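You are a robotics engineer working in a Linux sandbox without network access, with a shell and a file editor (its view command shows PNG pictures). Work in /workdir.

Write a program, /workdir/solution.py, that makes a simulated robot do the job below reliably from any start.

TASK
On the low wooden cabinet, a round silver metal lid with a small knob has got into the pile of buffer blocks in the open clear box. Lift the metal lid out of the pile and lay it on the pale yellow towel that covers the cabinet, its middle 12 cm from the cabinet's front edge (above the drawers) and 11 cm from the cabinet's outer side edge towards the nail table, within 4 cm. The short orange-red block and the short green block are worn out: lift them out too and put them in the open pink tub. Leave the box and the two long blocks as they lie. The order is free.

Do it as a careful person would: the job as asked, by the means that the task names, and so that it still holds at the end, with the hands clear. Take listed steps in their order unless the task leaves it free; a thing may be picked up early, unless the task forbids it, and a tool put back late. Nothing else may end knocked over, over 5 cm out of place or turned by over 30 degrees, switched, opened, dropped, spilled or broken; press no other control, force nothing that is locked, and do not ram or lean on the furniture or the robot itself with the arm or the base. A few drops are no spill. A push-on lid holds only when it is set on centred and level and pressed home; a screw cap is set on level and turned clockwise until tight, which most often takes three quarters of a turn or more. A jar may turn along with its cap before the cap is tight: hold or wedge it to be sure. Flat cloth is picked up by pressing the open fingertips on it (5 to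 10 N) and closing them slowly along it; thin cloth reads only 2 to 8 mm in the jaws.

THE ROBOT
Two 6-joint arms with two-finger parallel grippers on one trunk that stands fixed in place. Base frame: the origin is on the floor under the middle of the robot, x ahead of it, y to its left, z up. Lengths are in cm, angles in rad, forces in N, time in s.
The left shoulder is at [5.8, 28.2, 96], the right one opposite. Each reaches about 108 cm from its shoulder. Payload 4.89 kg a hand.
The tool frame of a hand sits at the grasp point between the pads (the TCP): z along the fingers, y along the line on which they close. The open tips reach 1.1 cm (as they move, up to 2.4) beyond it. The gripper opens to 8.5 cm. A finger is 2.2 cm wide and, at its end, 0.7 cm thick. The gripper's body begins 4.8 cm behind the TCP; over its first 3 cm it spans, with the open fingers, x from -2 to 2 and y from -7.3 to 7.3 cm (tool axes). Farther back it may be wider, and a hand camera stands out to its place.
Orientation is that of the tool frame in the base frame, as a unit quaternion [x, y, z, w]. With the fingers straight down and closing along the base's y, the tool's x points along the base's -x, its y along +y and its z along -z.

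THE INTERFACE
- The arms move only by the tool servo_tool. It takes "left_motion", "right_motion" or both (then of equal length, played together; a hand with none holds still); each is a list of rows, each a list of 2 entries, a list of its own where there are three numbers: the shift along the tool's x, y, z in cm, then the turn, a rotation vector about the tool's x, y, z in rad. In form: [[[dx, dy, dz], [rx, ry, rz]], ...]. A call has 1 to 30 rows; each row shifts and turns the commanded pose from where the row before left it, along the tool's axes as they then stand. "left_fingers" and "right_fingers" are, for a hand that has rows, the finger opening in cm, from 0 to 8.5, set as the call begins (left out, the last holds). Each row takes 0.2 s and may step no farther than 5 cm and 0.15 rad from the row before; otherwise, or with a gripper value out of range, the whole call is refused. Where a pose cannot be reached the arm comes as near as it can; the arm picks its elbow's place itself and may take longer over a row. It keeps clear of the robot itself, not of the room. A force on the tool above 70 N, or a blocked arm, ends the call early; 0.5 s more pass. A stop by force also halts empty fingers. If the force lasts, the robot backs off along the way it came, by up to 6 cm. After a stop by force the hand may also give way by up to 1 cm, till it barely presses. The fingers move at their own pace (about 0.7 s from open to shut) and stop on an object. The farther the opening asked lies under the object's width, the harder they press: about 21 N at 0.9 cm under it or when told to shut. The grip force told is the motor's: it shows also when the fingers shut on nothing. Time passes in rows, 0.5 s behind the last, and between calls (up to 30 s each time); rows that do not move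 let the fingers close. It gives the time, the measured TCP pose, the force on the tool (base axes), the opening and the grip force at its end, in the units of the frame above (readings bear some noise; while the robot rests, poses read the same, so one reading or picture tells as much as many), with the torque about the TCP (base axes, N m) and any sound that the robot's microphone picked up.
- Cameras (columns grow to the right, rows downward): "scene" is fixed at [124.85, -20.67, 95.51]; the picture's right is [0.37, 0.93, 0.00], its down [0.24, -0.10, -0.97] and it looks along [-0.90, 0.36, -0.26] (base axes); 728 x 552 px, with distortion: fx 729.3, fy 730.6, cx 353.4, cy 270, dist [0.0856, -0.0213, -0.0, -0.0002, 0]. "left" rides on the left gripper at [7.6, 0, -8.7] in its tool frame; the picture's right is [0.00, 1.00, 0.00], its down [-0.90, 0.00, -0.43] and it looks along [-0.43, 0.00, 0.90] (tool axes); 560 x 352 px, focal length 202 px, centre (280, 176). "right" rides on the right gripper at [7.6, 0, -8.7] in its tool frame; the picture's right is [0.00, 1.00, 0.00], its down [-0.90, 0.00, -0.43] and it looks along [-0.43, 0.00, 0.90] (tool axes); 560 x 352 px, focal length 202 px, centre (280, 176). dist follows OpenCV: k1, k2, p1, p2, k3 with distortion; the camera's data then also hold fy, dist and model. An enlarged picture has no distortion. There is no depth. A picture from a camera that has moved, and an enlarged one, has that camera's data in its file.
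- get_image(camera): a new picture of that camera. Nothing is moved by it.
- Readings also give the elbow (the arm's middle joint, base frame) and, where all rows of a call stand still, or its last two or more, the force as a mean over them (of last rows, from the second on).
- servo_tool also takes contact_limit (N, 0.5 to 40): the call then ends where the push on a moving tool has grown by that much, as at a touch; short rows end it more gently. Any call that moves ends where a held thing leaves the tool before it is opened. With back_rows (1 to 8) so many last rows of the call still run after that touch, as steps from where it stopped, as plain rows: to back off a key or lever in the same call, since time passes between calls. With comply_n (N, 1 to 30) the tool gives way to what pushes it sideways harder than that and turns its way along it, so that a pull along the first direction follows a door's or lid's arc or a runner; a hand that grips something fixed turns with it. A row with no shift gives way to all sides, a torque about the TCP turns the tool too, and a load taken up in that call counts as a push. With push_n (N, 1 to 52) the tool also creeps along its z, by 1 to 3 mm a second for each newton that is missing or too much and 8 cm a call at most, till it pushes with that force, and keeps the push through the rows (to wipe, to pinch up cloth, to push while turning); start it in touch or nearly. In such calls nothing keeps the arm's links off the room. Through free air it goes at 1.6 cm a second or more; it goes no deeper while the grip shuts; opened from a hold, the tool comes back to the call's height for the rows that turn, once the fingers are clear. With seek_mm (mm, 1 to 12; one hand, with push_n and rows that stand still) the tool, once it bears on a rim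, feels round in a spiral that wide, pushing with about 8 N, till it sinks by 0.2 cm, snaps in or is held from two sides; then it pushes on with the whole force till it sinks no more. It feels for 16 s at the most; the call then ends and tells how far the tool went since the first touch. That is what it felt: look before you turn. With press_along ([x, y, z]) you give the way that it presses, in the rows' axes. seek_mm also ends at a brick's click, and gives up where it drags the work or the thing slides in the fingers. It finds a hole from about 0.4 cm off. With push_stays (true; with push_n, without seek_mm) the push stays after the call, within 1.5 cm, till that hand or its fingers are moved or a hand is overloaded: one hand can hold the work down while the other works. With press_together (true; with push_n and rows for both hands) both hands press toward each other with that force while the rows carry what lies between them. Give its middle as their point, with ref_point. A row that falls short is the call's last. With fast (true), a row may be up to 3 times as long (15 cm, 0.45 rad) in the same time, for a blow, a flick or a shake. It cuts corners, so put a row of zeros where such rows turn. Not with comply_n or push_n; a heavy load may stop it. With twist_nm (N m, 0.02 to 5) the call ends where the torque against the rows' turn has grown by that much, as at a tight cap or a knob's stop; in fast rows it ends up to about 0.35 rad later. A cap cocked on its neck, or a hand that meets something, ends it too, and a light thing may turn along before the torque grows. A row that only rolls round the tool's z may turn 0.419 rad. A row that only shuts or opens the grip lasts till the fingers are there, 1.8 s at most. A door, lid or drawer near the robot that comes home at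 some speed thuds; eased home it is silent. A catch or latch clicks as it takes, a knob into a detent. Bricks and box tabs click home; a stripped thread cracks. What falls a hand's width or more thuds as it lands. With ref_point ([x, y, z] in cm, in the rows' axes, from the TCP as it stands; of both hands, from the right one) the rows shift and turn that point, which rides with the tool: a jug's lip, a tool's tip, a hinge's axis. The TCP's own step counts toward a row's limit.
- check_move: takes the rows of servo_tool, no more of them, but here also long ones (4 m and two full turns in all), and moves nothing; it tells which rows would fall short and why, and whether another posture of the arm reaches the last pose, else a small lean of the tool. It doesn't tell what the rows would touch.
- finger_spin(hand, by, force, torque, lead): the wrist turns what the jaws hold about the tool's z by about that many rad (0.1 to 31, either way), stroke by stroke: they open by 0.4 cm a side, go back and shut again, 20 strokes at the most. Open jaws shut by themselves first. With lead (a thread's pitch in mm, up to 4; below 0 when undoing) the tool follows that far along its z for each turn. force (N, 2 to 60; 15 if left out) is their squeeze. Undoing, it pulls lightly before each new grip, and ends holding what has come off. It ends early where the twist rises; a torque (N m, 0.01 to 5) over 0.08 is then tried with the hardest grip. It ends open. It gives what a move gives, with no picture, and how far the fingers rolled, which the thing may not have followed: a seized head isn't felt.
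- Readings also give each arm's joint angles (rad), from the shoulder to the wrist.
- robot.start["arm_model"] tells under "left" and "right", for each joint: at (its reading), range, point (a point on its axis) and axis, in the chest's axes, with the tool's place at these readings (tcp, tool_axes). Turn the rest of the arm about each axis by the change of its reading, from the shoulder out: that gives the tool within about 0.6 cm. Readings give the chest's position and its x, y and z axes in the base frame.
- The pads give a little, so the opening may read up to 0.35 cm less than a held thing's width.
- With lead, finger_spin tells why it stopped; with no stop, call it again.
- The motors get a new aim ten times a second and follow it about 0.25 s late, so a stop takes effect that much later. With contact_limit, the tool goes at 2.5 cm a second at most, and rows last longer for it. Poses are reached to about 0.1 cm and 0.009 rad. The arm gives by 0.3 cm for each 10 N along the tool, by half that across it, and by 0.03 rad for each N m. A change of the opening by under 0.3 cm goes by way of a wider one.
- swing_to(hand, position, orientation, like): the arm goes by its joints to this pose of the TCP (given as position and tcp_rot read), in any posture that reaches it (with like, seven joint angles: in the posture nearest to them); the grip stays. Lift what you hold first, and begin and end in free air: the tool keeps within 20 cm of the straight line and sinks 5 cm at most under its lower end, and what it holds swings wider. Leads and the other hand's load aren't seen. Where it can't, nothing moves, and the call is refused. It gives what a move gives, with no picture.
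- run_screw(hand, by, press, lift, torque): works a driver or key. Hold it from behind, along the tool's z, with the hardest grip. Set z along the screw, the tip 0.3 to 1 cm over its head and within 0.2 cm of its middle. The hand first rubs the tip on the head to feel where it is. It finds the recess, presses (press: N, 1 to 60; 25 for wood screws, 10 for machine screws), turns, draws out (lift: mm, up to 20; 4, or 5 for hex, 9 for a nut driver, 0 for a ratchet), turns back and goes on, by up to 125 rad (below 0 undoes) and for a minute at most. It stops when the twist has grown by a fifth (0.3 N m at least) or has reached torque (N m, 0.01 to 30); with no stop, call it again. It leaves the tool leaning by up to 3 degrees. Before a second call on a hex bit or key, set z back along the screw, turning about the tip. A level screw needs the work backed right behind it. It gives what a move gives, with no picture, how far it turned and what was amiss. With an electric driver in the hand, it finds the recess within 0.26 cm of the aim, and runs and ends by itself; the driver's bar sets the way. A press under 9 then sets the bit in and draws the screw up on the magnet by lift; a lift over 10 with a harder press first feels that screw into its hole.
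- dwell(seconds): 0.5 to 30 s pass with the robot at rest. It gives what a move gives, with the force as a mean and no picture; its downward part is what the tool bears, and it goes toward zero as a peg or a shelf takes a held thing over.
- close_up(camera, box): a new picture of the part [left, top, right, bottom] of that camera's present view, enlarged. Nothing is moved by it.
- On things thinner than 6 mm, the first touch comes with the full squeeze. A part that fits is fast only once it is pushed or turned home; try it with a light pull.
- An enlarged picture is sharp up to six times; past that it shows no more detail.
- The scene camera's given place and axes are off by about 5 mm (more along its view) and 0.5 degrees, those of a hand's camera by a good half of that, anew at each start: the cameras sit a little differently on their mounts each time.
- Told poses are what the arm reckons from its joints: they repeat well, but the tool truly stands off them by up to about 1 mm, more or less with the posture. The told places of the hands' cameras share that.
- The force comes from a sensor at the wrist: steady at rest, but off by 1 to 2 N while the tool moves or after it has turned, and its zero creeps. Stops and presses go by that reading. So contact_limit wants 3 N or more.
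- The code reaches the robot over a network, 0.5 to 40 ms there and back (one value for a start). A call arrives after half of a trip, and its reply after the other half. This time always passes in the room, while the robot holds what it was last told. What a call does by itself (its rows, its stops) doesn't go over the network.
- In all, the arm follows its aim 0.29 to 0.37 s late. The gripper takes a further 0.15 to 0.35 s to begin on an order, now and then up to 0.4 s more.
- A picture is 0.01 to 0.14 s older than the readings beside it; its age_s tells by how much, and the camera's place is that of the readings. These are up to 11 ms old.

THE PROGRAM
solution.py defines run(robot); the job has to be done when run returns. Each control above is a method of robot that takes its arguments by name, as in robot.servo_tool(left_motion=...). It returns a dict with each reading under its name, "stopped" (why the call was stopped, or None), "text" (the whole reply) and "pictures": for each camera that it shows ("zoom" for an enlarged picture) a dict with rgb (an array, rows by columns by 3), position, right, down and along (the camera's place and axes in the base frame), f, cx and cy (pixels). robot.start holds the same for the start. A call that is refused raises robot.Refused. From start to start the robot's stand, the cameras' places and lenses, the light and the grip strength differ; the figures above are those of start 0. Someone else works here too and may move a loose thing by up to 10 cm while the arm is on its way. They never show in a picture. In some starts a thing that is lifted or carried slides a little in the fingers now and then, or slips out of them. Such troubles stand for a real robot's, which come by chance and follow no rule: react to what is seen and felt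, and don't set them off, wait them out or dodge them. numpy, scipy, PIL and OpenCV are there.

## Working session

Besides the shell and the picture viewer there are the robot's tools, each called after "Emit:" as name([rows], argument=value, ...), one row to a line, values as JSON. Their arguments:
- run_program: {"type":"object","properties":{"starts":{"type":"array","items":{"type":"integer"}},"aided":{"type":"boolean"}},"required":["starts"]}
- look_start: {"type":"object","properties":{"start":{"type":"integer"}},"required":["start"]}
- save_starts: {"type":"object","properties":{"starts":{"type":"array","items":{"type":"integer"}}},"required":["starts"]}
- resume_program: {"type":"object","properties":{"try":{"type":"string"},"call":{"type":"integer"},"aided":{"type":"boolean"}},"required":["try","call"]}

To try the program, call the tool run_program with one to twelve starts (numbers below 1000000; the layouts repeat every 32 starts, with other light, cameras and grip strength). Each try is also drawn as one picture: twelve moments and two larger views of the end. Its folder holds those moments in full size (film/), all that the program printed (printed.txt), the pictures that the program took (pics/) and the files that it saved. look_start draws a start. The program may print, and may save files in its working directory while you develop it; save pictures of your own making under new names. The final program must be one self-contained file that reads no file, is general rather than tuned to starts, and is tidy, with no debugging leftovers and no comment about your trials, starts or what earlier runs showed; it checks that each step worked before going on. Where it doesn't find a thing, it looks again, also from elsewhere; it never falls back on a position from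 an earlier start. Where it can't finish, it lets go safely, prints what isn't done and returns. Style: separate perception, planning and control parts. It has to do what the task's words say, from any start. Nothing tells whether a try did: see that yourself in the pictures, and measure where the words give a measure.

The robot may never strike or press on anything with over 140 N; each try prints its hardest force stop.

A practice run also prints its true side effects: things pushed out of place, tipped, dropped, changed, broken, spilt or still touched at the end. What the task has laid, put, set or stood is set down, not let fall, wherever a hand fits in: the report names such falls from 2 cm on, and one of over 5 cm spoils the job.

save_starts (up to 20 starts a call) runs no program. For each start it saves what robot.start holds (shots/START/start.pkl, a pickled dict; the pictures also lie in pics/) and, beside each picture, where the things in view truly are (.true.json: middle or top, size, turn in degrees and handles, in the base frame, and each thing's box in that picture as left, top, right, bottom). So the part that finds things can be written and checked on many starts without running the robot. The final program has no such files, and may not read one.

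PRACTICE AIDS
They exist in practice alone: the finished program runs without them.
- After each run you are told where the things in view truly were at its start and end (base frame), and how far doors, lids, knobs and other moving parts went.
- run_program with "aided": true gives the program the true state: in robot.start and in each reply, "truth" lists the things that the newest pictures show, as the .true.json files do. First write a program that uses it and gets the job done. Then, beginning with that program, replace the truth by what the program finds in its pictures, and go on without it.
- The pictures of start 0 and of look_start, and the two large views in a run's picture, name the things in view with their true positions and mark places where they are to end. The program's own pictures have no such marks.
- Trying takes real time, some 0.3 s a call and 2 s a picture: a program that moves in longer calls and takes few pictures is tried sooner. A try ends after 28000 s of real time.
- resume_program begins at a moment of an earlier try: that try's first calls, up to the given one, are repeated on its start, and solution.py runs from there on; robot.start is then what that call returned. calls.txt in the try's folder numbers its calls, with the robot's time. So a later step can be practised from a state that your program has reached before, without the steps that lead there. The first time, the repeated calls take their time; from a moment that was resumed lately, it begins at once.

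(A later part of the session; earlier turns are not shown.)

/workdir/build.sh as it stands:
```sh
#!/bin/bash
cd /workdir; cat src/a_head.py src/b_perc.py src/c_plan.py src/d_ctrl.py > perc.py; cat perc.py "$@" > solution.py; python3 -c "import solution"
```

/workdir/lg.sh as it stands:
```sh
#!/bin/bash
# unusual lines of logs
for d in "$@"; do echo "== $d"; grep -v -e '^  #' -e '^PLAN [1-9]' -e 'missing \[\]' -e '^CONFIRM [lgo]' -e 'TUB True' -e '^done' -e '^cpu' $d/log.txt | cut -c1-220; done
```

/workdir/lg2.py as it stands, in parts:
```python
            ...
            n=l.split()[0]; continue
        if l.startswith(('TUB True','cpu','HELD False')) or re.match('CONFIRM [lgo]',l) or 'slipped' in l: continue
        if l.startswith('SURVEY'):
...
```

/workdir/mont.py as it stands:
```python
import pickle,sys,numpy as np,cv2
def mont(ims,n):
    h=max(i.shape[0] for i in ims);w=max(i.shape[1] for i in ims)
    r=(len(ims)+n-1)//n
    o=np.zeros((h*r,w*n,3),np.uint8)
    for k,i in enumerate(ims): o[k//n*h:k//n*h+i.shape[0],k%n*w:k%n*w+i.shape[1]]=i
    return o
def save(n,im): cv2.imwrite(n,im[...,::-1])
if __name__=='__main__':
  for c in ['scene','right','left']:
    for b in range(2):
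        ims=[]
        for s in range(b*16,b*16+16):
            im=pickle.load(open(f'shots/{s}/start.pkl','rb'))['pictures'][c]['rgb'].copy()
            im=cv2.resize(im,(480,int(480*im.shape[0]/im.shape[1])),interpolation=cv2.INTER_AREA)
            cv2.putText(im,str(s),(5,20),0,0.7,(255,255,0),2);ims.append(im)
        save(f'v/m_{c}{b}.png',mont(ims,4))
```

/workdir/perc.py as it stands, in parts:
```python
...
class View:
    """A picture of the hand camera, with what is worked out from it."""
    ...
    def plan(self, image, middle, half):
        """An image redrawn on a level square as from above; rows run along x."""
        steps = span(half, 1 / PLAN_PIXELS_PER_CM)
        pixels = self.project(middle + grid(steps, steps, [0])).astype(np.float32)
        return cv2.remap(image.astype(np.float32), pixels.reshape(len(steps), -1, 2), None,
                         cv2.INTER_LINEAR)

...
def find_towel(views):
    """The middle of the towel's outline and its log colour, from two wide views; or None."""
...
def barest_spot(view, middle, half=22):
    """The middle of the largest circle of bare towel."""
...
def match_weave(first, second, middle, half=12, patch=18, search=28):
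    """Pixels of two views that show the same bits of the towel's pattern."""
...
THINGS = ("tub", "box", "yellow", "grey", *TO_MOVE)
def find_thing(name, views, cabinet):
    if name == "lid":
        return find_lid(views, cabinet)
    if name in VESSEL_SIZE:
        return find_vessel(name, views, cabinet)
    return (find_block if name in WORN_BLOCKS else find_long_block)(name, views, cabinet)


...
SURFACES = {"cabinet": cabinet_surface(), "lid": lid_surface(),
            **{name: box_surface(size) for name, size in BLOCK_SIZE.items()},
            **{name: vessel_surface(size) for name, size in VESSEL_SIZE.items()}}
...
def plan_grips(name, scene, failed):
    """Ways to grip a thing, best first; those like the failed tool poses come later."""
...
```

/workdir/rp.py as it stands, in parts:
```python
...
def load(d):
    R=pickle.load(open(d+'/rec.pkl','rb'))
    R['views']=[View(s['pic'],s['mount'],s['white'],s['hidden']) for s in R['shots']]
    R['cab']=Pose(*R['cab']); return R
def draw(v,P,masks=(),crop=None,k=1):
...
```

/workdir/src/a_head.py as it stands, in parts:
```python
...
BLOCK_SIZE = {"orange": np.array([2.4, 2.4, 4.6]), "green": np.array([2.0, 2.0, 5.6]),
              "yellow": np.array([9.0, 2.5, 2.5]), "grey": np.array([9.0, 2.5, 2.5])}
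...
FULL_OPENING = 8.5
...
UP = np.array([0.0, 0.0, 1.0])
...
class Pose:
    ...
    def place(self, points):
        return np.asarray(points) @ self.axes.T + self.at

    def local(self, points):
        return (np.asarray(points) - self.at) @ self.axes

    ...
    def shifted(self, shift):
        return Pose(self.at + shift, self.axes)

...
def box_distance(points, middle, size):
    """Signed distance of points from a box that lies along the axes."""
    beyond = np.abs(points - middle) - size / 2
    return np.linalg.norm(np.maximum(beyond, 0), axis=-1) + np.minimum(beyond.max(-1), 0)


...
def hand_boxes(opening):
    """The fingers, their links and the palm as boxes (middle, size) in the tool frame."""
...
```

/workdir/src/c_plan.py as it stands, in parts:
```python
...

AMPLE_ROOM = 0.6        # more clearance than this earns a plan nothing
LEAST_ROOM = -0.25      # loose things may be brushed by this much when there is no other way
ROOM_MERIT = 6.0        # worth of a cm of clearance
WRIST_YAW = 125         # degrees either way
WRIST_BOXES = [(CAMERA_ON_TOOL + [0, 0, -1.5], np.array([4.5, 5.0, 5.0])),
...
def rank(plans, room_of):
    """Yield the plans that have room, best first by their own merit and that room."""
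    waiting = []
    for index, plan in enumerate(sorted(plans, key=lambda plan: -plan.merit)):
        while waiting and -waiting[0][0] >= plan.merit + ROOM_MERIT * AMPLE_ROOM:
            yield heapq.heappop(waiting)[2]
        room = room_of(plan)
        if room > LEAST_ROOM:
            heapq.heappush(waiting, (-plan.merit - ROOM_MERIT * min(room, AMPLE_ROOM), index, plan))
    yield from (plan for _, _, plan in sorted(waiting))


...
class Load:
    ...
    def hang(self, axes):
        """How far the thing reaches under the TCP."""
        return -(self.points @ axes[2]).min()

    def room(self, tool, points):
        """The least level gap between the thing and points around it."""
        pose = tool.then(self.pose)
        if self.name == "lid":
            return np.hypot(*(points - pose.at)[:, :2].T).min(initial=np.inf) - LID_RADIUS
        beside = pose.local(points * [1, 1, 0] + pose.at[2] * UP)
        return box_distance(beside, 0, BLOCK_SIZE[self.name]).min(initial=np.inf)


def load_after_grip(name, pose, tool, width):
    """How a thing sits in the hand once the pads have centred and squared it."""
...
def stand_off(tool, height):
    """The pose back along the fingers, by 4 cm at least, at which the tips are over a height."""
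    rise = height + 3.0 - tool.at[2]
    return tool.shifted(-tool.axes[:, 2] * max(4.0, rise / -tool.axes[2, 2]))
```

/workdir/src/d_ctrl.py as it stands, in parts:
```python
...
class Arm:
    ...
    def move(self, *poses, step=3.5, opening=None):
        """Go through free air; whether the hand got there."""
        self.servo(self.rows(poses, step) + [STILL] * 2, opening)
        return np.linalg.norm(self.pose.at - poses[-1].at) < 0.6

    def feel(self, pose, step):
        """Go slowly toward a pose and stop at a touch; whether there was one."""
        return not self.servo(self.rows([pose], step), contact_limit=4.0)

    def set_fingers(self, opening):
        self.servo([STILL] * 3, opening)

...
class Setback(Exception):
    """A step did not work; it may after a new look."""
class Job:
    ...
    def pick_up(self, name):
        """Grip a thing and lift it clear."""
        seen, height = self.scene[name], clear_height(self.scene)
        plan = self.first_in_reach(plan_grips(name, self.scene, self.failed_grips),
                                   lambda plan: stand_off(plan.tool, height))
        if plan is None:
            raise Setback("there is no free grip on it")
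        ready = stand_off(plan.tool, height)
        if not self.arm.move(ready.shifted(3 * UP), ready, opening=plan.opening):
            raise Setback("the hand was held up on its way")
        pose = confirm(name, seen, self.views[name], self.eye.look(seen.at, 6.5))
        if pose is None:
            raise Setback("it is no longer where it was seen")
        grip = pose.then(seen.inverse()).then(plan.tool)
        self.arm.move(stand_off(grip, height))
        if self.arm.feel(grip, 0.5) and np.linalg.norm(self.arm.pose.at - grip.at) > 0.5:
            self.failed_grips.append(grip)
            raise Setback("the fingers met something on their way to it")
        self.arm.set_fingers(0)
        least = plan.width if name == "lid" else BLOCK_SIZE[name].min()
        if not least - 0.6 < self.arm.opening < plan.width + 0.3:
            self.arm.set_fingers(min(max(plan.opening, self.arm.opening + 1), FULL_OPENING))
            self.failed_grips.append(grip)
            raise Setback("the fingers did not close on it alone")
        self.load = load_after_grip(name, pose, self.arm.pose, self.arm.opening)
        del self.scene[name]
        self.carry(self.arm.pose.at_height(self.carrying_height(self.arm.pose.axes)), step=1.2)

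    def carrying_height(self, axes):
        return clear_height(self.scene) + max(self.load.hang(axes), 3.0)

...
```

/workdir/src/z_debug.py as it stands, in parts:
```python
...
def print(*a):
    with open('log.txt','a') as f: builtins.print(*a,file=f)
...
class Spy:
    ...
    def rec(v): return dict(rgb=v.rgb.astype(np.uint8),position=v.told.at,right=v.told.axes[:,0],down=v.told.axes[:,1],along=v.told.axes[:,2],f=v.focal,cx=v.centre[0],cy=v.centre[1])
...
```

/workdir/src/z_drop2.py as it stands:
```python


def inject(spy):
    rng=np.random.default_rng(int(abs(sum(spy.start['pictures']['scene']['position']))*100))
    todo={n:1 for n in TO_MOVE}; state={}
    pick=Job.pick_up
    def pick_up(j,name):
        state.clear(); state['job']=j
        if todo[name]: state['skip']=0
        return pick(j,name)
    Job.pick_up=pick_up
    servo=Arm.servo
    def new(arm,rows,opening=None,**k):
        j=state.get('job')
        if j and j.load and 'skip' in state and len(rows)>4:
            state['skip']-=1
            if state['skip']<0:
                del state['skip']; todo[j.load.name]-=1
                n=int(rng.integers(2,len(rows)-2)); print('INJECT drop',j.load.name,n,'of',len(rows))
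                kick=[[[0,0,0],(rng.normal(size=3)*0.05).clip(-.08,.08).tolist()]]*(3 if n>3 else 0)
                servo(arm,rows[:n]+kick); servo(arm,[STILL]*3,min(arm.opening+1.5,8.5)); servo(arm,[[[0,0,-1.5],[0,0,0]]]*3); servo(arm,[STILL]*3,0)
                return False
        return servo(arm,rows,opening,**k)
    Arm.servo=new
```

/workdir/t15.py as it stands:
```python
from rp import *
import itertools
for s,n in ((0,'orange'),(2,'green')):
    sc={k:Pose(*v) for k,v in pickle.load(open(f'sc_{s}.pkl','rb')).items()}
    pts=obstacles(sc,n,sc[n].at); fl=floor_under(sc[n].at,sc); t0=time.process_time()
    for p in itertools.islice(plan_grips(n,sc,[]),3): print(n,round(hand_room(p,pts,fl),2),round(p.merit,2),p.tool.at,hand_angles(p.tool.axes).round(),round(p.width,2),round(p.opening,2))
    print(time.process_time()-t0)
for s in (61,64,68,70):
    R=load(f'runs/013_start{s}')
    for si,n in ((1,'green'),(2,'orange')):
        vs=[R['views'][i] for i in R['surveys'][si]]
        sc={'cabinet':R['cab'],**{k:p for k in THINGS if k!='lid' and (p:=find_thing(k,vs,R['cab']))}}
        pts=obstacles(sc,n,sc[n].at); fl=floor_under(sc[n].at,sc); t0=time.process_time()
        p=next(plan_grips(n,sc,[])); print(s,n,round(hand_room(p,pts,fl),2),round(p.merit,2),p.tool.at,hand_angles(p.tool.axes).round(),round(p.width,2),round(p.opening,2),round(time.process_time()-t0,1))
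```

```bash
cd /workdir && python3 - <<'E'
def sub(p,old,new):
    s=open(p).read(); assert s.count(old)==1,(p,old,s.count(old)); open(p,'w').write(s.replace(old,new))
p='src/c_plan.py'
sub(p,'''AMPLE_ROOM = 0.6        # more clearance than this earns a plan nothing
LEAST_ROOM = -0.25      # loose things may be brushed by this much when there is no other way
ROOM_MERIT = 6.0        # worth of a cm of clearance
''','''AMPLE_ROOM = 0.6        # more clearance than this earns a plan nothing
SCANT_ROOM = 0.3        # with less clearance than this a touch is likely
LEAST_ROOM = -0.25      # loose things may be brushed by this much when there is no other way
''')
sub(p,'''        while waiting and -waiting[0][0] >= plan.merit + ROOM_MERIT * AMPLE_ROOM:''','''        while waiting and -waiting[0][0] >= plan.merit:''')
sub(p,'''            heapq.heappush(waiting, (-plan.merit - ROOM_MERIT * min(room, AMPLE_ROOM), index, plan))
''','''            cost = 6 * max(AMPLE_ROOM - room, 0) + 8 * max(SCANT_ROOM - room, 0)
            heapq.heappush(waiting, (cost - plan.merit, index, plan))
''')
p='src/d_ctrl.py'
s=open(p).read()
a=s.index('        self.arm.move(stand_off(grip, height))'); b=s.index('        self.load = load_after_grip(')
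s=s[:a]+'''        self.arm.move(stand_off(grip, height))
        if not self.close_on(name, replace(plan, tool=grip)):
            self.failed_grips.append(grip)
            raise Setback("the fingers did not get round it")
'''+s[b:]
open(p,'w').write(s)
sub(p,'''    def carrying_height(self, axes):''','''    def close_on(self, name, plan):
        """Feel the way in and shut the fingers; whether they hold the thing and nothing else."""
        if self.arm.feel(plan.tool, 0.5):
            touch = self.arm.pose
            if np.linalg.norm(touch.at - plan.tool.at) > 0.5:
                return False
            self.arm.move(touch.shifted(-0.3 * touch.axes[:, 2]))
        self.arm.set_fingers(0)
        least = plan.width if name == "lid" else BLOCK_SIZE[name].min()
        holds = least - 0.6 < self.arm.opening < plan.width + 0.3
        if not holds:
            self.arm.set_fingers(min(self.arm.opening + 1, FULL_OPENING))
        return holds

    def carrying_height(self, axes):''')
E
./build.sh src/z_debug.py src/z_drop2.py; sed -i "s/for s,n in ((0,'orange'),(2,'green')):/for s,n in ((0,'orange'),(2,'green'),(71,'green'),(163,'green'),(71,'lid')):/; s/,\[\]),3)/,[]),1)/" t15.py; python3 t15.py
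```

```text
orange -0.1 -3.08 [59.02  7.28 66.68] [-83.  -2.  15.] 2.56 3.06
22.373898161
green 0.28 -2.18 [60.04 17.94 65.03] [-41.  23.  26.] 2.83 3.33
15.708798845
green 0.2 -1.01 [63.31 19.05 68.  ] [4. 0. 0.] 2.0 2.9
16.836150646
green -0.06 -1.93 [63.09 19.16 68.03] [-7.  0.  0.] 2.0 2.5
15.712567937000003
lid 0.09 -4.08 [76.84 18.13 65.83] [19.  1. -2.] 2.0 2.9
1.1577584560000105
61 green 0.64 1.65 [60.16  8.29 65.98] [-86.   0.   0.] 2.0 3.7 0.2
61 orange 0.51 0.63 [60.16  4.25 65.88] [-90.   0.   0.] 2.4 4.1 1.9
64 green 0.69 1.65 [60.21 13.18 66.09] [-86.   0.   0.] 2.0 3.7 0.2
64 orange 0.64 0.62 [60.21  9.1  66.05] [-91.   0.   0.] 2.4 4.1 0.9
68 green 0.77 1.65 [65.24 18.27 66.09] [-87.   0.   0.] 2.0 3.7 0.2
68 orange 0.53 0.63 [65.25 14.2  65.95] [-90.   0.   0.] 2.4 4.1 1.7
70 green 0.67 1.64 [60.12  8.14 65.99] [-87.   0.   0.] 2.0 3.7 0.2
70 orange 0.55 0.62 [60.12  4.09 65.91] [-91.   0.   0.] 2.4 4.1 1.4
```

Emit:
run_program(starts=[12], aided=true)

```text
start 12: the program ran to its end; ended at 356 s after 170 calls; force stops 0; side effects: none; picture: runs/016_start12/film.png
truly, at the start (base frame, cm): plug middle [75.2, 18.5, 66.0], turned 1.0 degrees; cream cabinet towel middle [74.2, 1.6, 59.8], its own corners [[57.7, -20.2, 59.8], [87.7, -20.5, 60.1], [89.3, 21.7, 59.8], [59.4, 22.3, 59.8]], 100% lying open; green buffer block middle [65.2, 18.3, 63.3], turned 0.0 degrees; pink tub middle [66.2, 1.9, 62.1], turned 0.0 degrees; orange buffer block middle [65.2, 14.2, 62.7], turned 0.0 degrees; first chair outer armrest middle [68.5, 48.8, 68.0], turned to -0.0 degrees (shut 0.0, open 100.0); grey buffer block middle [72.0, 17.7, 61.7], turned 1.0 degrees; clear tool box middle [70.0, 16.0, 63.3], turned 0.0 degrees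; yellow buffer block middle [72.0, 14.6, 61.7], turned 0.0 degrees; first cabinet top drawer middle [71.1, 1.3, 49.8], slid to 0.0 (shut 0.0, open 26.0)
truly, at the end (base frame, cm): plug middle [69.9, -12.0, 61.4], turned 71.0 degrees; cream cabinet towel middle [74.2, 1.6, 59.8], its own corners [[57.6, -20.2, 59.8], [87.7, -20.5, 60.1], [89.3, 21.7, 59.8], [59.4, 22.3, 59.8]], 100% lying open; green buffer block middle [68.0, 1.6, 61.4], turned -19.0 degrees; pink tub middle [66.8, -0.1, 62.1], turned 10.0 degrees; orange buffer block middle [65.6, -2.5, 62.7], turned -125.0 degrees; yellow buffer block middle [72.5, 11.2, 61.7], turned 10.0 degrees; clear tool box middle [70.2, 12.2, 63.3], turned 10.0 degrees; grey buffer block middle [71.9, 13.9, 61.7], turned 11.0 degrees; first cabinet top drawer middle [71.1, 1.3, 49.8], slid to 0.0 (shut 0.0, open 26.0); first chair outer armrest middle [68.5, 48.8, 68.0], turned to -0.0 degrees (shut 0.0, open 100.0)
truly, parts that move: first chair outer armrest turns from 0 (shut) to 100 (open) degrees: -0 at the start, -0 to -0 on the way, -0 at the end; first cabinet top drawer slides from 0 (shut) to 260 (open) mm: 0 at the start, 0 to 0 on the way, 0 at the end; first cabinet second drawer slides from 0 (shut) to 260 (open) mm: 0 at the start, 0 to 0 on the way, 0 at the end; first cabinet third drawer slides from 0 (shut) to 260 (open) mm: 0 at the start, 0 to 0 on the way, 0 at the end
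```

```bash
cd /workdir && sed -i "s/ or 'slipped' in l//" lg2.py && python3 lg2.py runs/016_* | cut -c1-230
```

```text
== runs/016_start12

#23 S lid 75,18,66 t37 | gre 65,18,64 t0 | ora 65,14,63 t0; P1 75 17 68 -59 37 1 o3.7; INJECT drop lid 2 of 7; the metal lid: it slipped out of the fingers; 
#40 S lid 75,18,66 t36 | gre 65,18,64 t0 | ora 65,14,63 t0; P1 75 17 68 -59 36 0 o3.7; P1 70 -12 63 0 0 0 o3.4; 
#63 S lid 70,-12,61 t1 | gre 65,18,64 t0 | ora 65,14,63 t0; P1 65 18 66 -86 0 0 o3.7; INJECT drop green 5 of 9; the green block: it slipped out of the fingers; 
#80 S lid 70,-12,61 t1 | gre 63,19,64 t31 | ora 65,14,63 t0; P1 64 18 65 -46 25 24 o3.7; P1 66 2 63 0 0 -25 o3.6; TUB False; P1 67 0 63 11 5 -24 o3.6; the green block: it has slid in the fingers; HELD True green [66.36 -0.32 63.18
#106 S lid 70,-12,61 t1 | gre 68,1,61 t90 | ora 66,10,63 t0; P1 66 10 66 -81 0 0 o4.1; INJECT drop orange 3 of 9; the orange-red block: it slipped out of the fingers; 
#123 S lid 70,-12,61 t1 | gre 68,1,61 t90 | ora 65,10,63 t0; P1 65 10 66 12 0 0 o3.3; P1 66 -2 66 -123 0 0 o3.7; 
#146 S lid 70,-12,61 t2 | gre 68,1,61 t90 | ora 66,-3,63 t0; P1 68 2 64 -63 0 0 o2.5; P1 68 3 64 -79 0 0 o3.3; 
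#169 S lid 70,-12,61 t2 | gre 68,1,61 t90 | ora 65,-3,63 t0; done: the lid lies at its place on the towel and both short blocks are in the tub; 
```

```bash
cd /workdir && awk '/#83 /{f=1} /#93 /{f=0} f' runs/016_start12/log.txt | cut -c1-150; cat > t19.py <<'E'
from rp import *
R=load('runs/016_start12')
print([(s['call'],s['truth']['clear tool box']['centre'],s['truth']['clear tool box']['tilt']) for s in R['shots'] if 78<s['call']<100])
idx=[i for i in R['surveys'] if abs(R['shots'][i[-1]]['call']-80)<=1][0]
vs=[R['views'][i] for i in idx]
sc={'cabinet':R['cab'],**{k:p for k in THINGS if (p:=find_thing(k,vs,R['cab']))}}
pickle.dump({k:(p.at,p.axes) for k,p in sc.items()},open(f'sc_80.pkl','wb'))
p=next(plan_grips('green',sc,[]))
for k in ('box','orange','grey','green'):
    loc=p.tool.local(sc[k].place(SURFACES[k]))
    print('  ',k,np.array([box_distance(loc,m-3*UP,s+6*UP).min() for m,s in hand_boxes(p.opening)]))
save('v/a.png',mont([v.rgb.astype(np.uint8) for v,s in zip(R['views'],R['shots']) if 80<=s['call']<93],3))
E
python3 t19.py
```

```text
  #83 t=174.7 [67.17, 14.76, 71.5] [-46.  26.  24.] [0.4, 0.9, 1.3] 3.76 
CONFIRM green [62.81 19.33 63.99] t31 err [-0.19 -0.07  0.39] t30
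  #85 t=176.0 [67.16, 14.77, 71.51] [-47.  25.  24.] [0.2, 1.3, 1.1] 3.76 
  #86 t=180.1 [63.98, 18.13, 64.8] [-46.  25.  23.] [0.6, -0.5, 0.5] 3.76 feel
  #87 t=181.7 [63.98, 18.12, 64.81] [-47.  25.  23.] [0.0, -0.9, 0.4] 2.27 
  #88 t=183.9 [64.01, 18.14, 71.85] [-47.  25.  23.] [-0.1, -0.1, -0.9] 2.27 
PLAN 1 (array([66.21,  1.82, 63.3 ]), array([  0.,   0., -25.]), 2.27, 3.5700000000000003, -1.14)
  #90 t=189.0 [70.74, 1.81, 71.82] [  0.   0. -24.] [-0.3, 3.5, -3.1] 2.0 
TUB False
PLAN 1 (array([66.73, -0.25, 63.3 ]), array([ 11.,   5., -24.]), 2.27, 3.5700000000000003, -1.17)
[(79, [69.9, 15.9, 63.3], 0), (81, [69.9, 15.9, 63.3], 0), (84, [69.9, 15.9, 63.3], 0), (91, [70.2, 12.1, 63.3], 0), (94, [70.2, 12.1, 63.3], 0), (97, [70.2, 12.1, 63.3], 0)]
   box [-0.13  0.   -0.01  0.13  0.37  0.58  0.17  0.48  3.17  1.61]
   orange [ 0.24  2.72  0.54  2.9  -0.11  2.32  0.25  2.32  2.4   3.62]
   grey [4.07 1.57 4.3  1.87 3.58 2.   3.77 2.49 4.67 5.41]
   green [0.45 0.45 0.65 0.82 2.09 2.02 2.5  2.37 4.1  6.19]
```

View /workdir/v/a.png

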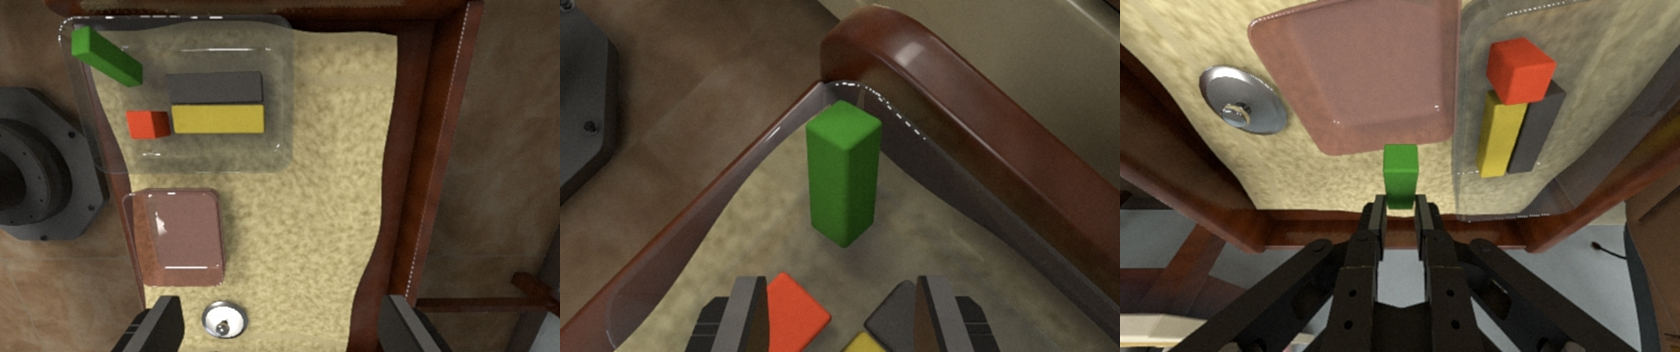

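```bash
cd /workdir && python3 - <<'E'
def sub(p,old,new):
    s=open(p).read(); assert s.count(old)==1,(p,old,s.count(old)); open(p,'w').write(s.replace(old,new))
p='src/c_plan.py'
sub(p,'''    def room(self, tool, points):''','''    def deepest_hang(self, axes):
        """The same, should the thing swing down in the fingers and slide a little."""
        radius = np.linalg.norm(self.points - self.pinch, axis=1).max()
        return radius - self.pinch @ axes[2] + SLIDE_ALLOWANCE

    def room(self, tool, points):''')
sub(p,'''WRIST_YAW = 125 ''','''SLIDE_ALLOWANCE = 0.6
WRIST_YAW = 125 ''')
sub('src/d_ctrl.py','max(self.load.hang(axes), 3.0)','self.load.deepest_hang(axes)')
E
./build.sh src/z_debug.py
```

```text
(no output)
```

Emit:
run_program(starts=[12,71,72,73,74,75,76,77,78,79], aided=true)

```text
start 12: the program ran to its end; ended at 172 s after 100 calls; force stops 0; side effects: none; picture: runs/017_start12/film.png
truly, at the start (base frame, cm): plug middle [75.2, 18.5, 66.0], turned 1.0 degrees; cream cabinet towel middle [74.2, 1.6, 59.8], its own corners [[57.7, -20.2, 59.8], [87.7, -20.5, 60.1], [89.3, 21.7, 59.8], [59.4, 22.3, 59.8]], 100% lying open; green buffer block middle [65.2, 18.3, 63.3], turned 0.0 degrees; pink tub middle [66.2, 1.9, 62.1], turned 0.0 degrees; orange buffer block middle [65.2, 14.2, 62.7], turned 0.0 degrees; first chair outer armrest middle [68.5, 48.8, 68.0], turned to -0.0 degrees (shut 0.0, open 100.0); grey buffer block middle [72.0, 17.7, 61.7], turned 1.0 degrees; clear tool box middle [70.0, 16.0, 63.3], turned 0.0 degrees; yellow buffer block middle [72.0, 14.6, 61.7], turned 0.0 degrees; first cabinet top drawer middle [71.1, 1.3, 49.8], slid to 0.0 (shut 0.0, open 26.0)
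truly, at the end (base frame, cm): plug middle [69.9, -12.1, 61.4], turned 74.0 degrees; cream cabinet towel middle [74.2, 1.6, 59.8], its own corners [[57.7, -20.2, 59.8], [87.7, -20.5, 60.1], [89.3, 21.7, 59.8], [59.4, 22.3, 59.8]], 100% lying open; green buffer block middle [66.2, -0.3, 63.2], turned 1.0 degrees; pink tub middle [66.2, 1.8, 62.1], turned 1.0 degrees; orange buffer block middle [66.2, 4.0, 62.7], turned 0.0 degrees; yellow buffer block middle [72.0, 14.6, 61.7], turned 0.0 degrees; clear tool box middle [70.0, 16.0, 63.3], turned 0.0 degrees; grey buffer block middle [71.8, 17.6, 61.7], turned 1.0 degrees; first cabinet top drawer middle [71.1, 1.3, 49.8], slid to 0.0 (shut 0.0, open 26.0); first chair outer armrest middle [68.5, 48.8, 68.0], turned to -0.0 degrees (shut 0.0, open 100.0)
truly, parts that move: first chair outer armrest turns from 0 (shut) to 100 (open) degrees: -0 at the start, -0 to -0 on the way, -0 at the end; first cabinet top drawer slides from 0 (shut) to 260 (open) mm: 0 at the start, 0 to 0 on the way, 0 at the end; first cabinet second drawer slides from 0 (shut) to 260 (open) mm: 0 at the start, 0 to 0 on the way, 0 at the end; first cabinet third drawer slides from 0 (shut) to 260 (open) mm: 0 at the start, 0 to 0 on the way, 0 at the end

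start 71: the program ran to its end; ended at 168 s after 93 calls; force stops 0; side effects: none; picture: runs/017_start71/film.png
truly, at the start (base frame, cm): plug middle [65.2, 8.5, 66.0], turned 1.0 degrees; cream cabinet towel middle [64.2, -8.4, 59.8], its own corners [[47.7, -30.2, 59.8], [77.7, -30.5, 60.1], [79.3, 11.7, 59.8], [49.4, 12.3, 59.8]], 100% lying open; green buffer block middle [55.2, 8.3, 63.3], turned 0.0 degrees; pink tub middle [56.2, -8.1, 62.1], turned 0.0 degrees; orange buffer block middle [55.2, 4.2, 62.7], turned 0.0 degrees; first chair outer armrest middle [58.5, 38.8, 68.0], turned to -0.0 degrees (shut 0.0, open 100.0); grey buffer block middle [62.0, 7.7, 61.7], turned 1.0 degrees; clear tool box middle [60.0, 6.0, 63.3], turned 0.0 degrees; yellow buffer block middle [62.0, 4.6, 61.7], turned 0.0 degrees
truly, at the end (base frame, cm): plug middle [59.7, -22.2, 61.4], turned 65.0 degrees; cream cabinet towel middle [64.2, -8.4, 59.8], its own corners [[47.7, -30.2, 59.8], [77.7, -30.5, 60.1], [79.3, 11.7, 59.8], [49.4, 12.3, 59.8]], 100% lying open; green buffer block middle [56.3, -10.2, 63.2], turned 0.0 degrees; pink tub middle [56.2, -8.2, 62.1], turned 0.0 degrees; orange buffer block middle [56.3, -6.0, 62.7], turned -1.0 degrees; yellow buffer block middle [62.1, 4.6, 61.7], turned 0.0 degrees; clear tool box middle [60.0, 6.0, 63.3], turned 0.0 degrees; grey buffer block middle [62.0, 7.6, 61.7], turned 2.0 degrees; first cabinet top drawer middle [61.1, -8.7, 49.8], slid to 0.0 (shut 0.0, open 26.0); first chair outer armrest middle [58.5, 38.8, 68.0], turned to -0.0 degrees (shut 0.0, open 100.0)
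truly, parts that move: first chair outer armrest turns from 0 (shut) to 100 (open) degrees: -0 at the start, -0 to -0 on the way, -0 at the end; first cabinet top drawer slides from 0 (shut) to 260 (open) mm: 0 at the start, 0 to 0 on the way, 0 at the end; first cabinet second drawer slides from 0 (shut) to 260 (open) mm: 0 at the start, 0 to 0 on the way, 0 at the end; first cabinet third drawer slides from 0 (shut) to 260 (open) mm: 0 at the start, 0 to 0 on the way, 0 at the end

start 72: the program ran to its end; ended at 166 s after 93 calls; force stops 0; side effects: none; picture: runs/017_start72/film.png
truly, at the start (base frame, cm): plug middle [70.2, 13.5, 66.0], turned 1.0 degrees; cream cabinet towel middle [69.2, -3.4, 59.8], its own corners [[52.7, -25.2, 59.8], [82.7, -25.5, 60.1], [84.3, 16.7, 59.8], [54.4, 17.3, 59.8]], 100% lying open; green buffer block middle [60.2, 13.3, 63.3], turned 0.0 degrees; pink tub middle [61.2, -3.1, 62.1], turned 0.0 degrees; orange buffer block middle [60.2, 9.2, 62.7], turned 0.0 degrees; first chair outer armrest middle [63.5, 43.8, 68.0], turned to -0.0 degrees (shut 0.0, open 100.0); grey buffer block middle [67.0, 12.7, 61.7], turned 1.0 degrees; clear tool box middle [65.0, 11.0, 63.3], turned 0.0 degrees; yellow buffer block middle [67.0, 9.6, 61.7], turned 0.0 degrees
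truly, at the end (base frame, cm): plug middle [64.9, -17.0, 61.4], turned 67.0 degrees; cream cabinet towel middle [69.1, -3.4, 59.8], its own corners [[52.6, -25.2, 59.8], [82.6, -25.5, 60.1], [84.3, 16.7, 59.8], [54.4, 17.3, 59.8]], 100% lying open; green buffer block middle [61.2, -5.2, 63.2], turned 2.0 degrees; pink tub middle [61.3, -3.2, 62.1], turned 1.0 degrees; orange buffer block middle [61.2, -1.0, 62.7], turned 0.0 degrees; yellow buffer block middle [67.0, 9.5, 61.7], turned 0.0 degrees; clear tool box middle [65.0, 10.9, 63.3], turned 0.0 degrees; grey buffer block middle [67.0, 12.6, 61.7], turned 1.0 degrees; first cabinet top drawer middle [66.1, -3.7, 49.8], slid to 0.0 (shut 0.0, open 26.0); first chair outer armrest middle [63.5, 43.8, 68.0], turned to -0.0 degrees (shut 0.0, open 100.0)
truly, parts that move: first chair outer armrest turns from 0 (shut) to 100 (open) degrees: -0 at the start, -0 to -0 on the way, -0 at the end; first cabinet top drawer slides from 0 (shut) to 260 (open) mm: 0 at the start, 0 to 0 on the way, 0 at the end; first cabinet second drawer slides from 0 (shut) to 260 (open) mm: 0 at the start, 0 to 0 on the way, 0 at the end; first cabinet third drawer slides from 0 (shut) to 260 (open) mm: 0 at the start, 0 to 0 on the way, 0 at the end

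start 73: the program ran to its end; ended at 172 s after 93 calls; force stops 0; side effects: none; picture: runs/017_start73/film.png
truly, at the start (base frame, cm): plug middle [65.2, 13.5, 66.0], turned 1.0 degrees; cream cabinet towel middle [64.2, -3.4, 59.8], its own corners [[47.7, -25.2, 59.8], [77.7, -25.5, 60.1], [79.3, 16.7, 59.8], [49.4, 17.3, 59.8]], 100% lying open; green buffer block middle [55.2, 13.3, 63.3], turned 0.0 degrees; pink tub middle [56.2, -3.1, 62.1], turned 0.0 degrees; orange buffer block middle [55.2, 9.2, 62.7], turned 0.0 degrees; first chair outer armrest middle [58.5, 43.8, 68.0], turned to -0.0 degrees (shut 0.0, open 100.0); grey buffer block middle [62.0, 12.7, 61.7], turned 1.0 degrees; clear tool box middle [60.0, 11.0, 63.3], turned 0.0 degrees; yellow buffer block middle [62.0, 9.6, 61.7], turned 0.0 degrees
truly, at the end (base frame, cm): plug middle [59.9, -17.0, 61.4], turned 62.0 degrees; cream cabinet towel middle [64.2, -3.4, 59.8], its own corners [[47.7, -25.2, 59.8], [77.7, -25.5, 60.1], [79.3, 16.7, 59.8], [49.4, 17.3, 59.8]], 100% lying open; green buffer block middle [56.3, -5.3, 63.2], turned -1.0 degrees; pink tub middle [56.2, -3.2, 62.1], turned 0.0 degrees; orange buffer block middle [56.3, -1.2, 62.7], turned 1.0 degrees; yellow buffer block middle [62.1, 9.6, 61.7], turned 0.0 degrees; clear tool box middle [60.0, 11.0, 63.3], turned 0.0 degrees; grey buffer block middle [62.0, 12.7, 61.7], turned 2.0 degrees; first cabinet top drawer middle [61.1, -3.7, 49.8], slid to 0.0 (shut 0.0, open 26.0); first chair outer armrest middle [58.5, 43.8, 68.0], turned to -0.0 degrees (shut 0.0, open 100.0)
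truly, parts that move: first chair outer armrest turns from 0 (shut) to 100 (open) degrees: -0 at the start, -0 to -0 on the way, -0 at the end; first cabinet top drawer slides from 0 (shut) to 260 (open) mm: 0 at the start, 0 to 0 on the way, 0 at the end; first cabinet second drawer slides from 0 (shut) to 260 (open) mm: 0 at the start, 0 to 0 on the way, 0 at the end; first cabinet third drawer slides from 0 (shut) to 260 (open) mm: 0 at the start, 0 to 0 on the way, 0 at the end

start 74: the program ran to its end; ended at 166 s after 93 calls; force stops 0; side effects: none; picture: runs/017_start74/film.png
truly, at the start (base frame, cm): plug middle [70.2, 18.5, 66.0], turned 1.0 degrees; cream cabinet towel middle [69.2, 1.6, 59.8], its own corners [[52.7, -20.2, 59.8], [82.7, -20.5, 60.1], [84.3, 21.7, 59.8], [54.4, 22.3, 59.8]], 100% lying open; green buffer block middle [60.2, 18.3, 63.3], turned 0.0 degrees; pink tub middle [61.2, 1.9, 62.1], turned 0.0 degrees; orange buffer block middle [60.2, 14.2, 62.7], turned 0.0 degrees; first chair outer armrest middle [63.5, 48.8, 68.0], turned to -0.0 degrees (shut 0.0, open 100.0); clear tool box middle [65.0, 16.0, 63.3], turned 0.0 degrees; grey buffer block middle [67.0, 17.7, 61.7], turned 1.0 degrees; yellow buffer block middle [67.0, 14.6, 61.7], turned 0.0 degrees; first cabinet top drawer middle [66.1, 1.3, 49.8], slid to 0.0 (shut 0.0, open 26.0)
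truly, at the end (base frame, cm): plug middle [64.9, -11.9, 61.4], turned 62.0 degrees; cream cabinet towel middle [69.2, 1.6, 59.8], its own corners [[52.7, -20.2, 59.8], [82.7, -20.5, 60.1], [84.3, 21.7, 59.8], [54.4, 22.3, 59.8]], 100% lying open; green buffer block middle [61.4, -0.4, 63.2], turned 0.0 degrees; pink tub middle [61.2, 1.8, 62.1], turned 0.0 degrees; orange buffer block middle [61.2, 4.0, 62.7], turned 0.0 degrees; yellow buffer block middle [67.0, 14.5, 61.7], turned 0.0 degrees; clear tool box middle [65.0, 15.9, 63.3], turned 0.0 degrees; grey buffer block middle [67.0, 17.6, 61.7], turned 1.0 degrees; first cabinet top drawer middle [66.1, 1.3, 49.8], slid to 0.0 (shut 0.0, open 26.0); first chair outer armrest middle [63.5, 48.8, 68.0], turned to -0.0 degrees (shut 0.0, open 100.0)
truly, parts that move: first chair outer armrest turns from 0 (shut) to 100 (open) degrees: -0 at the start, -0 to -0 on the way, -0 at the end; first cabinet top drawer slides from 0 (shut) to 260 (open) mm: 0 at the start, 0 to 0 on the way, 0 at the end; first cabinet second drawer slides from 0 (shut) to 260 (open) mm: 0 at the start, 0 to 0 on the way, 0 at the end; first cabinet third drawer slides from 0 (shut) to 260 (open) mm: 0 at the start, 0 to 0 on the way, 0 at the end

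start 75: the program ran to its end; ended at 170 s after 93 calls; force stops 0; side effects: none; picture: runs/017_start75/film.png
truly, at the start (base frame, cm): plug middle [65.2, 18.5, 66.0], turned 1.0 degrees; cream cabinet towel middle [64.2, 1.6, 59.8], its own corners [[47.7, -20.2, 59.8], [77.7, -20.5, 60.1], [79.3, 21.7, 59.8], [49.4, 22.3, 59.8]], 100% lying open; green buffer block middle [55.2, 18.3, 63.3], turned 0.0 degrees; pink tub middle [56.2, 1.9, 62.1], turned 0.0 degrees; orange buffer block middle [55.2, 14.2, 62.7], turned 0.0 degrees; first chair outer armrest middle [58.5, 48.8, 68.0], turned to -0.0 degrees (shut 0.0, open 100.0); grey buffer block middle [62.0, 17.7, 61.7], turned 1.0 degrees; clear tool box middle [60.0, 16.0, 63.3], turned 0.0 degrees; yellow buffer block middle [62.0, 14.6, 61.7], turned 0.0 degrees; first cabinet top drawer middle [61.1, 1.3, 49.8], slid to 0.0 (shut 0.0, open 26.0)
truly, at the end (base frame, cm): plug middle [59.9, -11.8, 61.4], turned 71.0 degrees; cream cabinet towel middle [64.2, 1.6, 59.8], its own corners [[47.7, -20.2, 59.8], [77.7, -20.5, 60.1], [79.3, 21.7, 59.8], [49.4, 22.3, 59.8]], 100% lying open; green buffer block middle [56.0, -0.2, 63.2], turned 0.0 degrees; pink tub middle [56.2, 1.9, 62.1], turned 0.0 degrees; orange buffer block middle [56.1, 4.0, 62.7], turned 1.0 degrees; yellow buffer block middle [62.0, 14.5, 61.7], turned 0.0 degrees; clear tool box middle [60.0, 15.9, 63.3], turned 0.0 degrees; grey buffer block middle [61.9, 17.6, 61.7], turned 1.0 degrees; first chair outer armrest middle [58.5, 48.8, 68.0], turned to -0.0 degrees (shut 0.0, open 100.0)
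truly, parts that move: first chair outer armrest turns from 0 (shut) to 100 (open) degrees: -0 at the start, -0 to -0 on the way, -0 at the end; first cabinet top drawer slides from 0 (shut) to 260 (open) mm: 0 at the start, 0 to 0 on the way, 0 at the end; first cabinet second drawer slides from 0 (shut) to 260 (open) mm: 0 at the start, 0 to 0 on the way, 0 at the end; first cabinet third drawer slides from 0 (shut) to 260 (open) mm: 0 at the start, 0 to 0 on the way, 0 at the end

start 76: the program ran to its end; ended at 168 s after 93 calls; force stops 0; side effects: none; picture: runs/017_start76/film.png
truly, at the start (base frame, cm): plug middle [75.2, 18.5, 66.0], turned 1.0 degrees; cream cabinet towel middle [74.2, 1.6, 59.8], its own corners [[57.7, -20.2, 59.8], [87.7, -20.5, 60.1], [89.3, 21.7, 59.8], [59.4, 22.3, 59.8]], 100% lying open; green buffer block middle [65.2, 18.3, 63.3], turned 0.0 degrees; pink tub middle [66.2, 1.9, 62.1], turned 0.0 degrees; orange buffer block middle [65.2, 14.2, 62.7], turned 0.0 degrees; first chair outer armrest middle [68.5, 48.8, 68.0], turned to -0.0 degrees (shut 0.0, open 100.0); clear tool box middle [70.0, 16.0, 63.3], turned 0.0 degrees; grey buffer block middle [72.0, 17.7, 61.7], turned 1.0 degrees; yellow buffer block middle [72.0, 14.6, 61.7], turned 0.0 degrees
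truly, at the end (base frame, cm): plug middle [70.0, -11.9, 61.4], turned 92.0 degrees; cream cabinet towel middle [74.2, 1.6, 59.8], its own corners [[57.7, -20.2, 59.8], [87.7, -20.5, 60.1], [89.3, 21.7, 59.8], [59.4, 22.3, 59.8]], 100% lying open; green buffer block middle [66.2, -0.3, 63.2], turned -1.0 degrees; pink tub middle [66.3, 1.8, 62.1], turned 0.0 degrees; orange buffer block middle [66.1, 3.9, 62.7], turned 0.0 degrees; yellow buffer block middle [72.0, 14.6, 61.7], turned 0.0 degrees; clear tool box middle [70.0, 16.0, 63.3], turned 0.0 degrees; grey buffer block middle [71.9, 17.6, 61.7], turned 2.0 degrees; first cabinet top drawer middle [71.1, 1.3, 49.8], slid to 0.0 (shut 0.0, open 26.0); first chair outer armrest middle [68.5, 48.8, 68.0], turned to -0.0 degrees (shut 0.0, open 100.0)
truly, parts that move: first chair outer armrest turns from 0 (shut) to 100 (open) degrees: -0 at the start, -0 to -0 on the way, -0 at the end; first cabinet top drawer slides from 0 (shut) to 260 (open) mm: 0 at the start, 0 to 0 on the way, 0 at the end; first cabinet second drawer slides from 0 (shut) to 260 (open) mm: 0 at the start, 0 to 0 on the way, 0 at the end; first cabinet third drawer slides from 0 (shut) to 260 (open) mm: 0 at the start, 0 to 0 on the way, 0 at the end

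start 77: the program ran to its end; ended at 167 s after 93 calls; force stops 0; side effects: none; picture: runs/017_start77/film.png
truly, at the start (base frame, cm): plug middle [75.2, 13.5, 66.0], turned 1.0 degrees; cream cabinet towel middle [74.2, -3.4, 59.8], its own corners [[57.7, -25.2, 59.8], [87.7, -25.5, 60.1], [89.3, 16.7, 59.8], [59.4, 17.3, 59.8]], 100% lying open; green buffer block middle [65.2, 13.3, 63.3], turned 0.0 degrees; pink tub middle [66.2, -3.1, 62.1], turned 0.0 degrees; orange buffer block middle [65.2, 9.2, 62.7], turned 0.0 degrees; first chair outer armrest middle [68.5, 43.8, 68.0], turned to -0.0 degrees (shut 0.0, open 100.0); grey buffer block middle [72.0, 12.7, 61.7], turned 1.0 degrees; clear tool box middle [70.0, 11.0, 63.3], turned 0.0 degrees; yellow buffer block middle [72.0, 9.6, 61.7], turned 0.0 degrees
truly, at the end (base frame, cm): plug middle [70.0, -16.8, 61.4], turned 65.0 degrees; cream cabinet towel middle [74.2, -3.4, 59.8], its own corners [[57.7, -25.2, 59.8], [87.7, -25.5, 60.1], [89.3, 16.7, 59.8], [59.4, 17.3, 59.8]], 100% lying open; green buffer block middle [66.1, -5.2, 63.2], turned 0.0 degrees; pink tub middle [66.1, -3.2, 62.1], turned 0.0 degrees; orange buffer block middle [66.2, -1.2, 62.7], turned 0.0 degrees; yellow buffer block middle [72.0, 9.6, 61.7], turned 0.0 degrees; clear tool box middle [70.0, 11.0, 63.3], turned 0.0 degrees; grey buffer block middle [72.0, 12.6, 61.7], turned 2.0 degrees; first cabinet top drawer middle [71.1, -3.7, 49.8], slid to 0.0 (shut 0.0, open 26.0); first chair outer armrest middle [68.5, 43.8, 68.0], turned to -0.0 degrees (shut 0.0, open 100.0)
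truly, parts that move: first chair outer armrest turns from 0 (shut) to 100 (open) degrees: -0 at the start, -0 to -0 on the way, -0 at the end; first cabinet top drawer slides from 0 (shut) to 260 (open) mm: 0 at the start, 0 to 0 on the way, 0 at the end; first cabinet second drawer slides from 0 (shut) to 260 (open) mm: 0 at the start, 0 to 0 on the way, 0 at the end; first cabinet third drawer slides from 0 (shut) to 260 (open) mm: 0 at the start, 0 to 0 on the way, 0 at the end

start 78: the program ran to its end; ended at 166 s after 93 calls; force stops 0; side effects: none; picture: runs/017_start78/film.png
truly, at the start (base frame, cm): plug middle [70.2, 8.5, 66.0], turned 1.0 degrees; cream cabinet towel middle [69.2, -8.4, 59.8], its own corners [[52.7, -30.2, 59.8], [82.7, -30.5, 60.1], [84.3, 11.7, 59.8], [54.4, 12.3, 59.8]], 100% lying open; green buffer block middle [60.2, 8.3, 63.3], turned 0.0 degrees; pink tub middle [61.2, -8.1, 62.1], turned 0.0 degrees; orange buffer block middle [60.2, 4.2, 62.7], turned 0.0 degrees; clear tool box middle [65.0, 6.0, 63.3], turned 0.0 degrees; first chair outer armrest middle [63.5, 38.8, 68.0], turned to -0.0 degrees (shut 0.0, open 100.0); grey buffer block middle [67.0, 7.7, 61.7], turned 1.0 degrees; yellow buffer block middle [67.0, 4.6, 61.7], turned 0.0 degrees
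truly, at the end (base frame, cm): plug middle [64.9, -21.9, 61.4], turned 61.0 degrees; cream cabinet towel middle [69.2, -8.4, 59.8], its own corners [[52.7, -30.2, 59.8], [82.7, -30.5, 60.1], [84.3, 11.7, 59.8], [54.4, 12.3, 59.8]], 100% lying open; green buffer block middle [61.3, -10.3, 63.2], turned 0.0 degrees; pink tub middle [61.3, -8.2, 62.1], turned 0.0 degrees; orange buffer block middle [61.3, -6.0, 62.7], turned 0.0 degrees; yellow buffer block middle [67.0, 4.6, 61.7], turned 0.0 degrees; clear tool box middle [65.0, 6.0, 63.3], turned 0.0 degrees; grey buffer block middle [67.0, 7.6, 61.7], turned 2.0 degrees; first cabinet top drawer middle [66.1, -8.7, 49.8], slid to 0.0 (shut 0.0, open 26.0); first chair outer armrest middle [63.5, 38.8, 68.0], turned to -0.0 degrees (shut 0.0, open 100.0)
truly, parts that move: first chair outer armrest turns from 0 (shut) to 100 (open) degrees: -0 at the start, -0 to -0 on the way, -0 at the end; first cabinet top drawer slides from 0 (shut) to 260 (open) mm: 0 at the start, 0 to 0 on the way, 0 at the end; first cabinet second drawer slides from 0 (shut) to 260 (open) mm: 0 at the start, 0 to 0 on the way, 0 at the end; first cabinet third drawer slides from 0 (shut) to 260 (open) mm: 0 at the start, 0 to 0 on the way, 0 at the end

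start 79: the program ran to its end; ended at 45 s after 30 calls; force stops 0; side effects: none; picture: runs/017_start79/film.png
truly, at the start (base frame, cm): plug middle [65.2, 8.5, 66.0], turned 1.0 degrees; cream cabinet towel middle [64.2, -8.4, 59.8], its own corners [[47.7, -30.2, 59.8], [77.7, -30.5, 60.1], [79.3, 11.7, 59.8], [49.4, 12.3, 59.8]], 100% lying open; green buffer block middle [55.2, 8.3, 63.3], turned 0.0 degrees; pink tub middle [56.2, -8.1, 62.1], turned 0.0 degrees; orange buffer block middle [55.2, 4.2, 62.7], turned 0.0 degrees; clear tool box middle [60.0, 6.0, 63.3], turned 0.0 degrees; first chair outer armrest middle [58.5, 38.8, 68.0], turned to -0.0 degrees (shut 0.0, open 100.0); grey buffer block middle [62.0, 7.7, 61.7], turned 1.0 degrees; yellow buffer block middle [62.0, 4.6, 61.7], turned 0.0 degrees
truly, at the end (base frame, cm): plug middle [65.2, 8.5, 66.0], turned 1.0 degrees; cream cabinet towel middle [64.2, -8.4, 59.8], its own corners [[47.7, -30.2, 59.8], [77.7, -30.5, 60.1], [79.3, 11.7, 59.8], [49.4, 12.3, 59.8]], 100% lying open; green buffer block middle [55.2, 8.3, 63.3], turned 0.0 degrees; pink tub middle [56.2, -8.1, 62.1], turned 0.0 degrees; orange buffer block middle [55.2, 4.2, 62.7], turned 0.0 degrees; yellow buffer block middle [62.0, 4.6, 61.7], turned 0.0 degrees; clear tool box middle [60.0, 6.0, 63.3], turned 0.0 degrees; grey buffer block middle [62.0, 7.7, 61.7], turned 1.0 degrees; first cabinet top drawer middle [61.1, -8.7, 49.8], slid to 0.0 (shut 0.0, open 26.0); first chair outer armrest middle [58.5, 38.8, 68.0], turned to -0.0 degrees (shut 0.0, open 100.0)
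truly, parts that move: first chair outer armrest turns from 0 (shut) to 100 (open) degrees: -0 at the start, -0 to -0 on the way, -0 at the end; first cabinet top drawer slides from 0 (shut) to 260 (open) mm: 0 at the start, 0 to 0 on the way, 0 at the end; first cabinet second drawer slides from 0 (shut) to 260 (open) mm: 0 at the start, 0 to 0 on the way, 0 at the end
```

```bash
cd /workdir && ./lg.sh runs/017_* | grep -v 'HELD False' | cut -c1-160
```

```text
== runs/017_start12
the orange-red block: it has slid in the fingers
HELD True orange [65.97  3.83 65.07] t0 err [-0.13 -0.17 -0.03] t1
== runs/017_start71
== runs/017_start72
== runs/017_start73
== runs/017_start74
== runs/017_start75
== runs/017_start76
== runs/017_start77
== runs/017_start78
== runs/017_start79
cannot go on: the hand camera could not be calibrated on the towel
not done: the metal lid was not seen at its place on the towel
not done: the green block was not seen in the pink tub
not done: the orange-red block was not seen in the pink tub
```

```bash
cd /workdir && cat > t20.py <<'E'
from rp import *
for d in ['runs/017_start79']+sorted(glob.glob('runs/017_start7[1-8]'))+sorted(glob.glob('runs/013_*')):
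    R=pickle.load(open(d+'/rec.pkl','rb')); V=[View(s['pic'],s['mount'],s['white'],s['hidden']) for s in R['shots']]
    m,w=find_towel(V[:2]); V[0].white=w; spot=barest_spot(V[0],m); vs=V[2:8]
    print(d[5:],(m-R['shots'][1]['truth']['cream cabinet towel']['centre']).round(1),(spot-m)[:2].round(),[len(match_weave(vs[0],v,spot)[0]) for v in vs[1:]])
    if '79' in d:
        ims=[draw(v,{},('towel',)) for v in V[:8]]; save('v/a.png',cv2.resize(mont(ims,4),None,fx=.75,fy=.75,interpolation=cv2.INTER_AREA))
E
python3 t20.py
```

```text
017_start79 [-0.6 -0.6  0.5] [  6. -10.] [0, 0, 0, 0, 0]Traceback (most recent call last):
  File "/workdir/t20.py", line 7, in <module>
    ims=[draw(v,{},('towel',)) for v in V[:8]]; save('v/a.png',cv2.resize(mont(ims,4),None,fx=.75,fy=.75,interpolation=cv2.INTER_AREA))
         ~~~~^^^^^^^^^^^^^^^^^
  File "/workdir/rp.py", line 14, in draw
    cs,_=cv2.findContours(cv2.resize(np.uint8(v.mask(m)),None,fx=k,fy=k,interpolation=cv2.INTER_NEAREST),cv2.RETR_LIST,cv2.CHAIN_APPROX_NONE); cv2.drawContours(im,cs,-1,(255,255,255),1)
                                              ~~~~~~^^^
  File "/workdir/perc.py", line 235, in mask
    r, g, b = np.moveaxis(self.log_colour - self.white, -1, 0)
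                          ~~~~~~~~~~~~~~~~^~~~~~~~~~~~
TypeError: unsupported operand type(s) for -: 'float' and 'NoneType'
```

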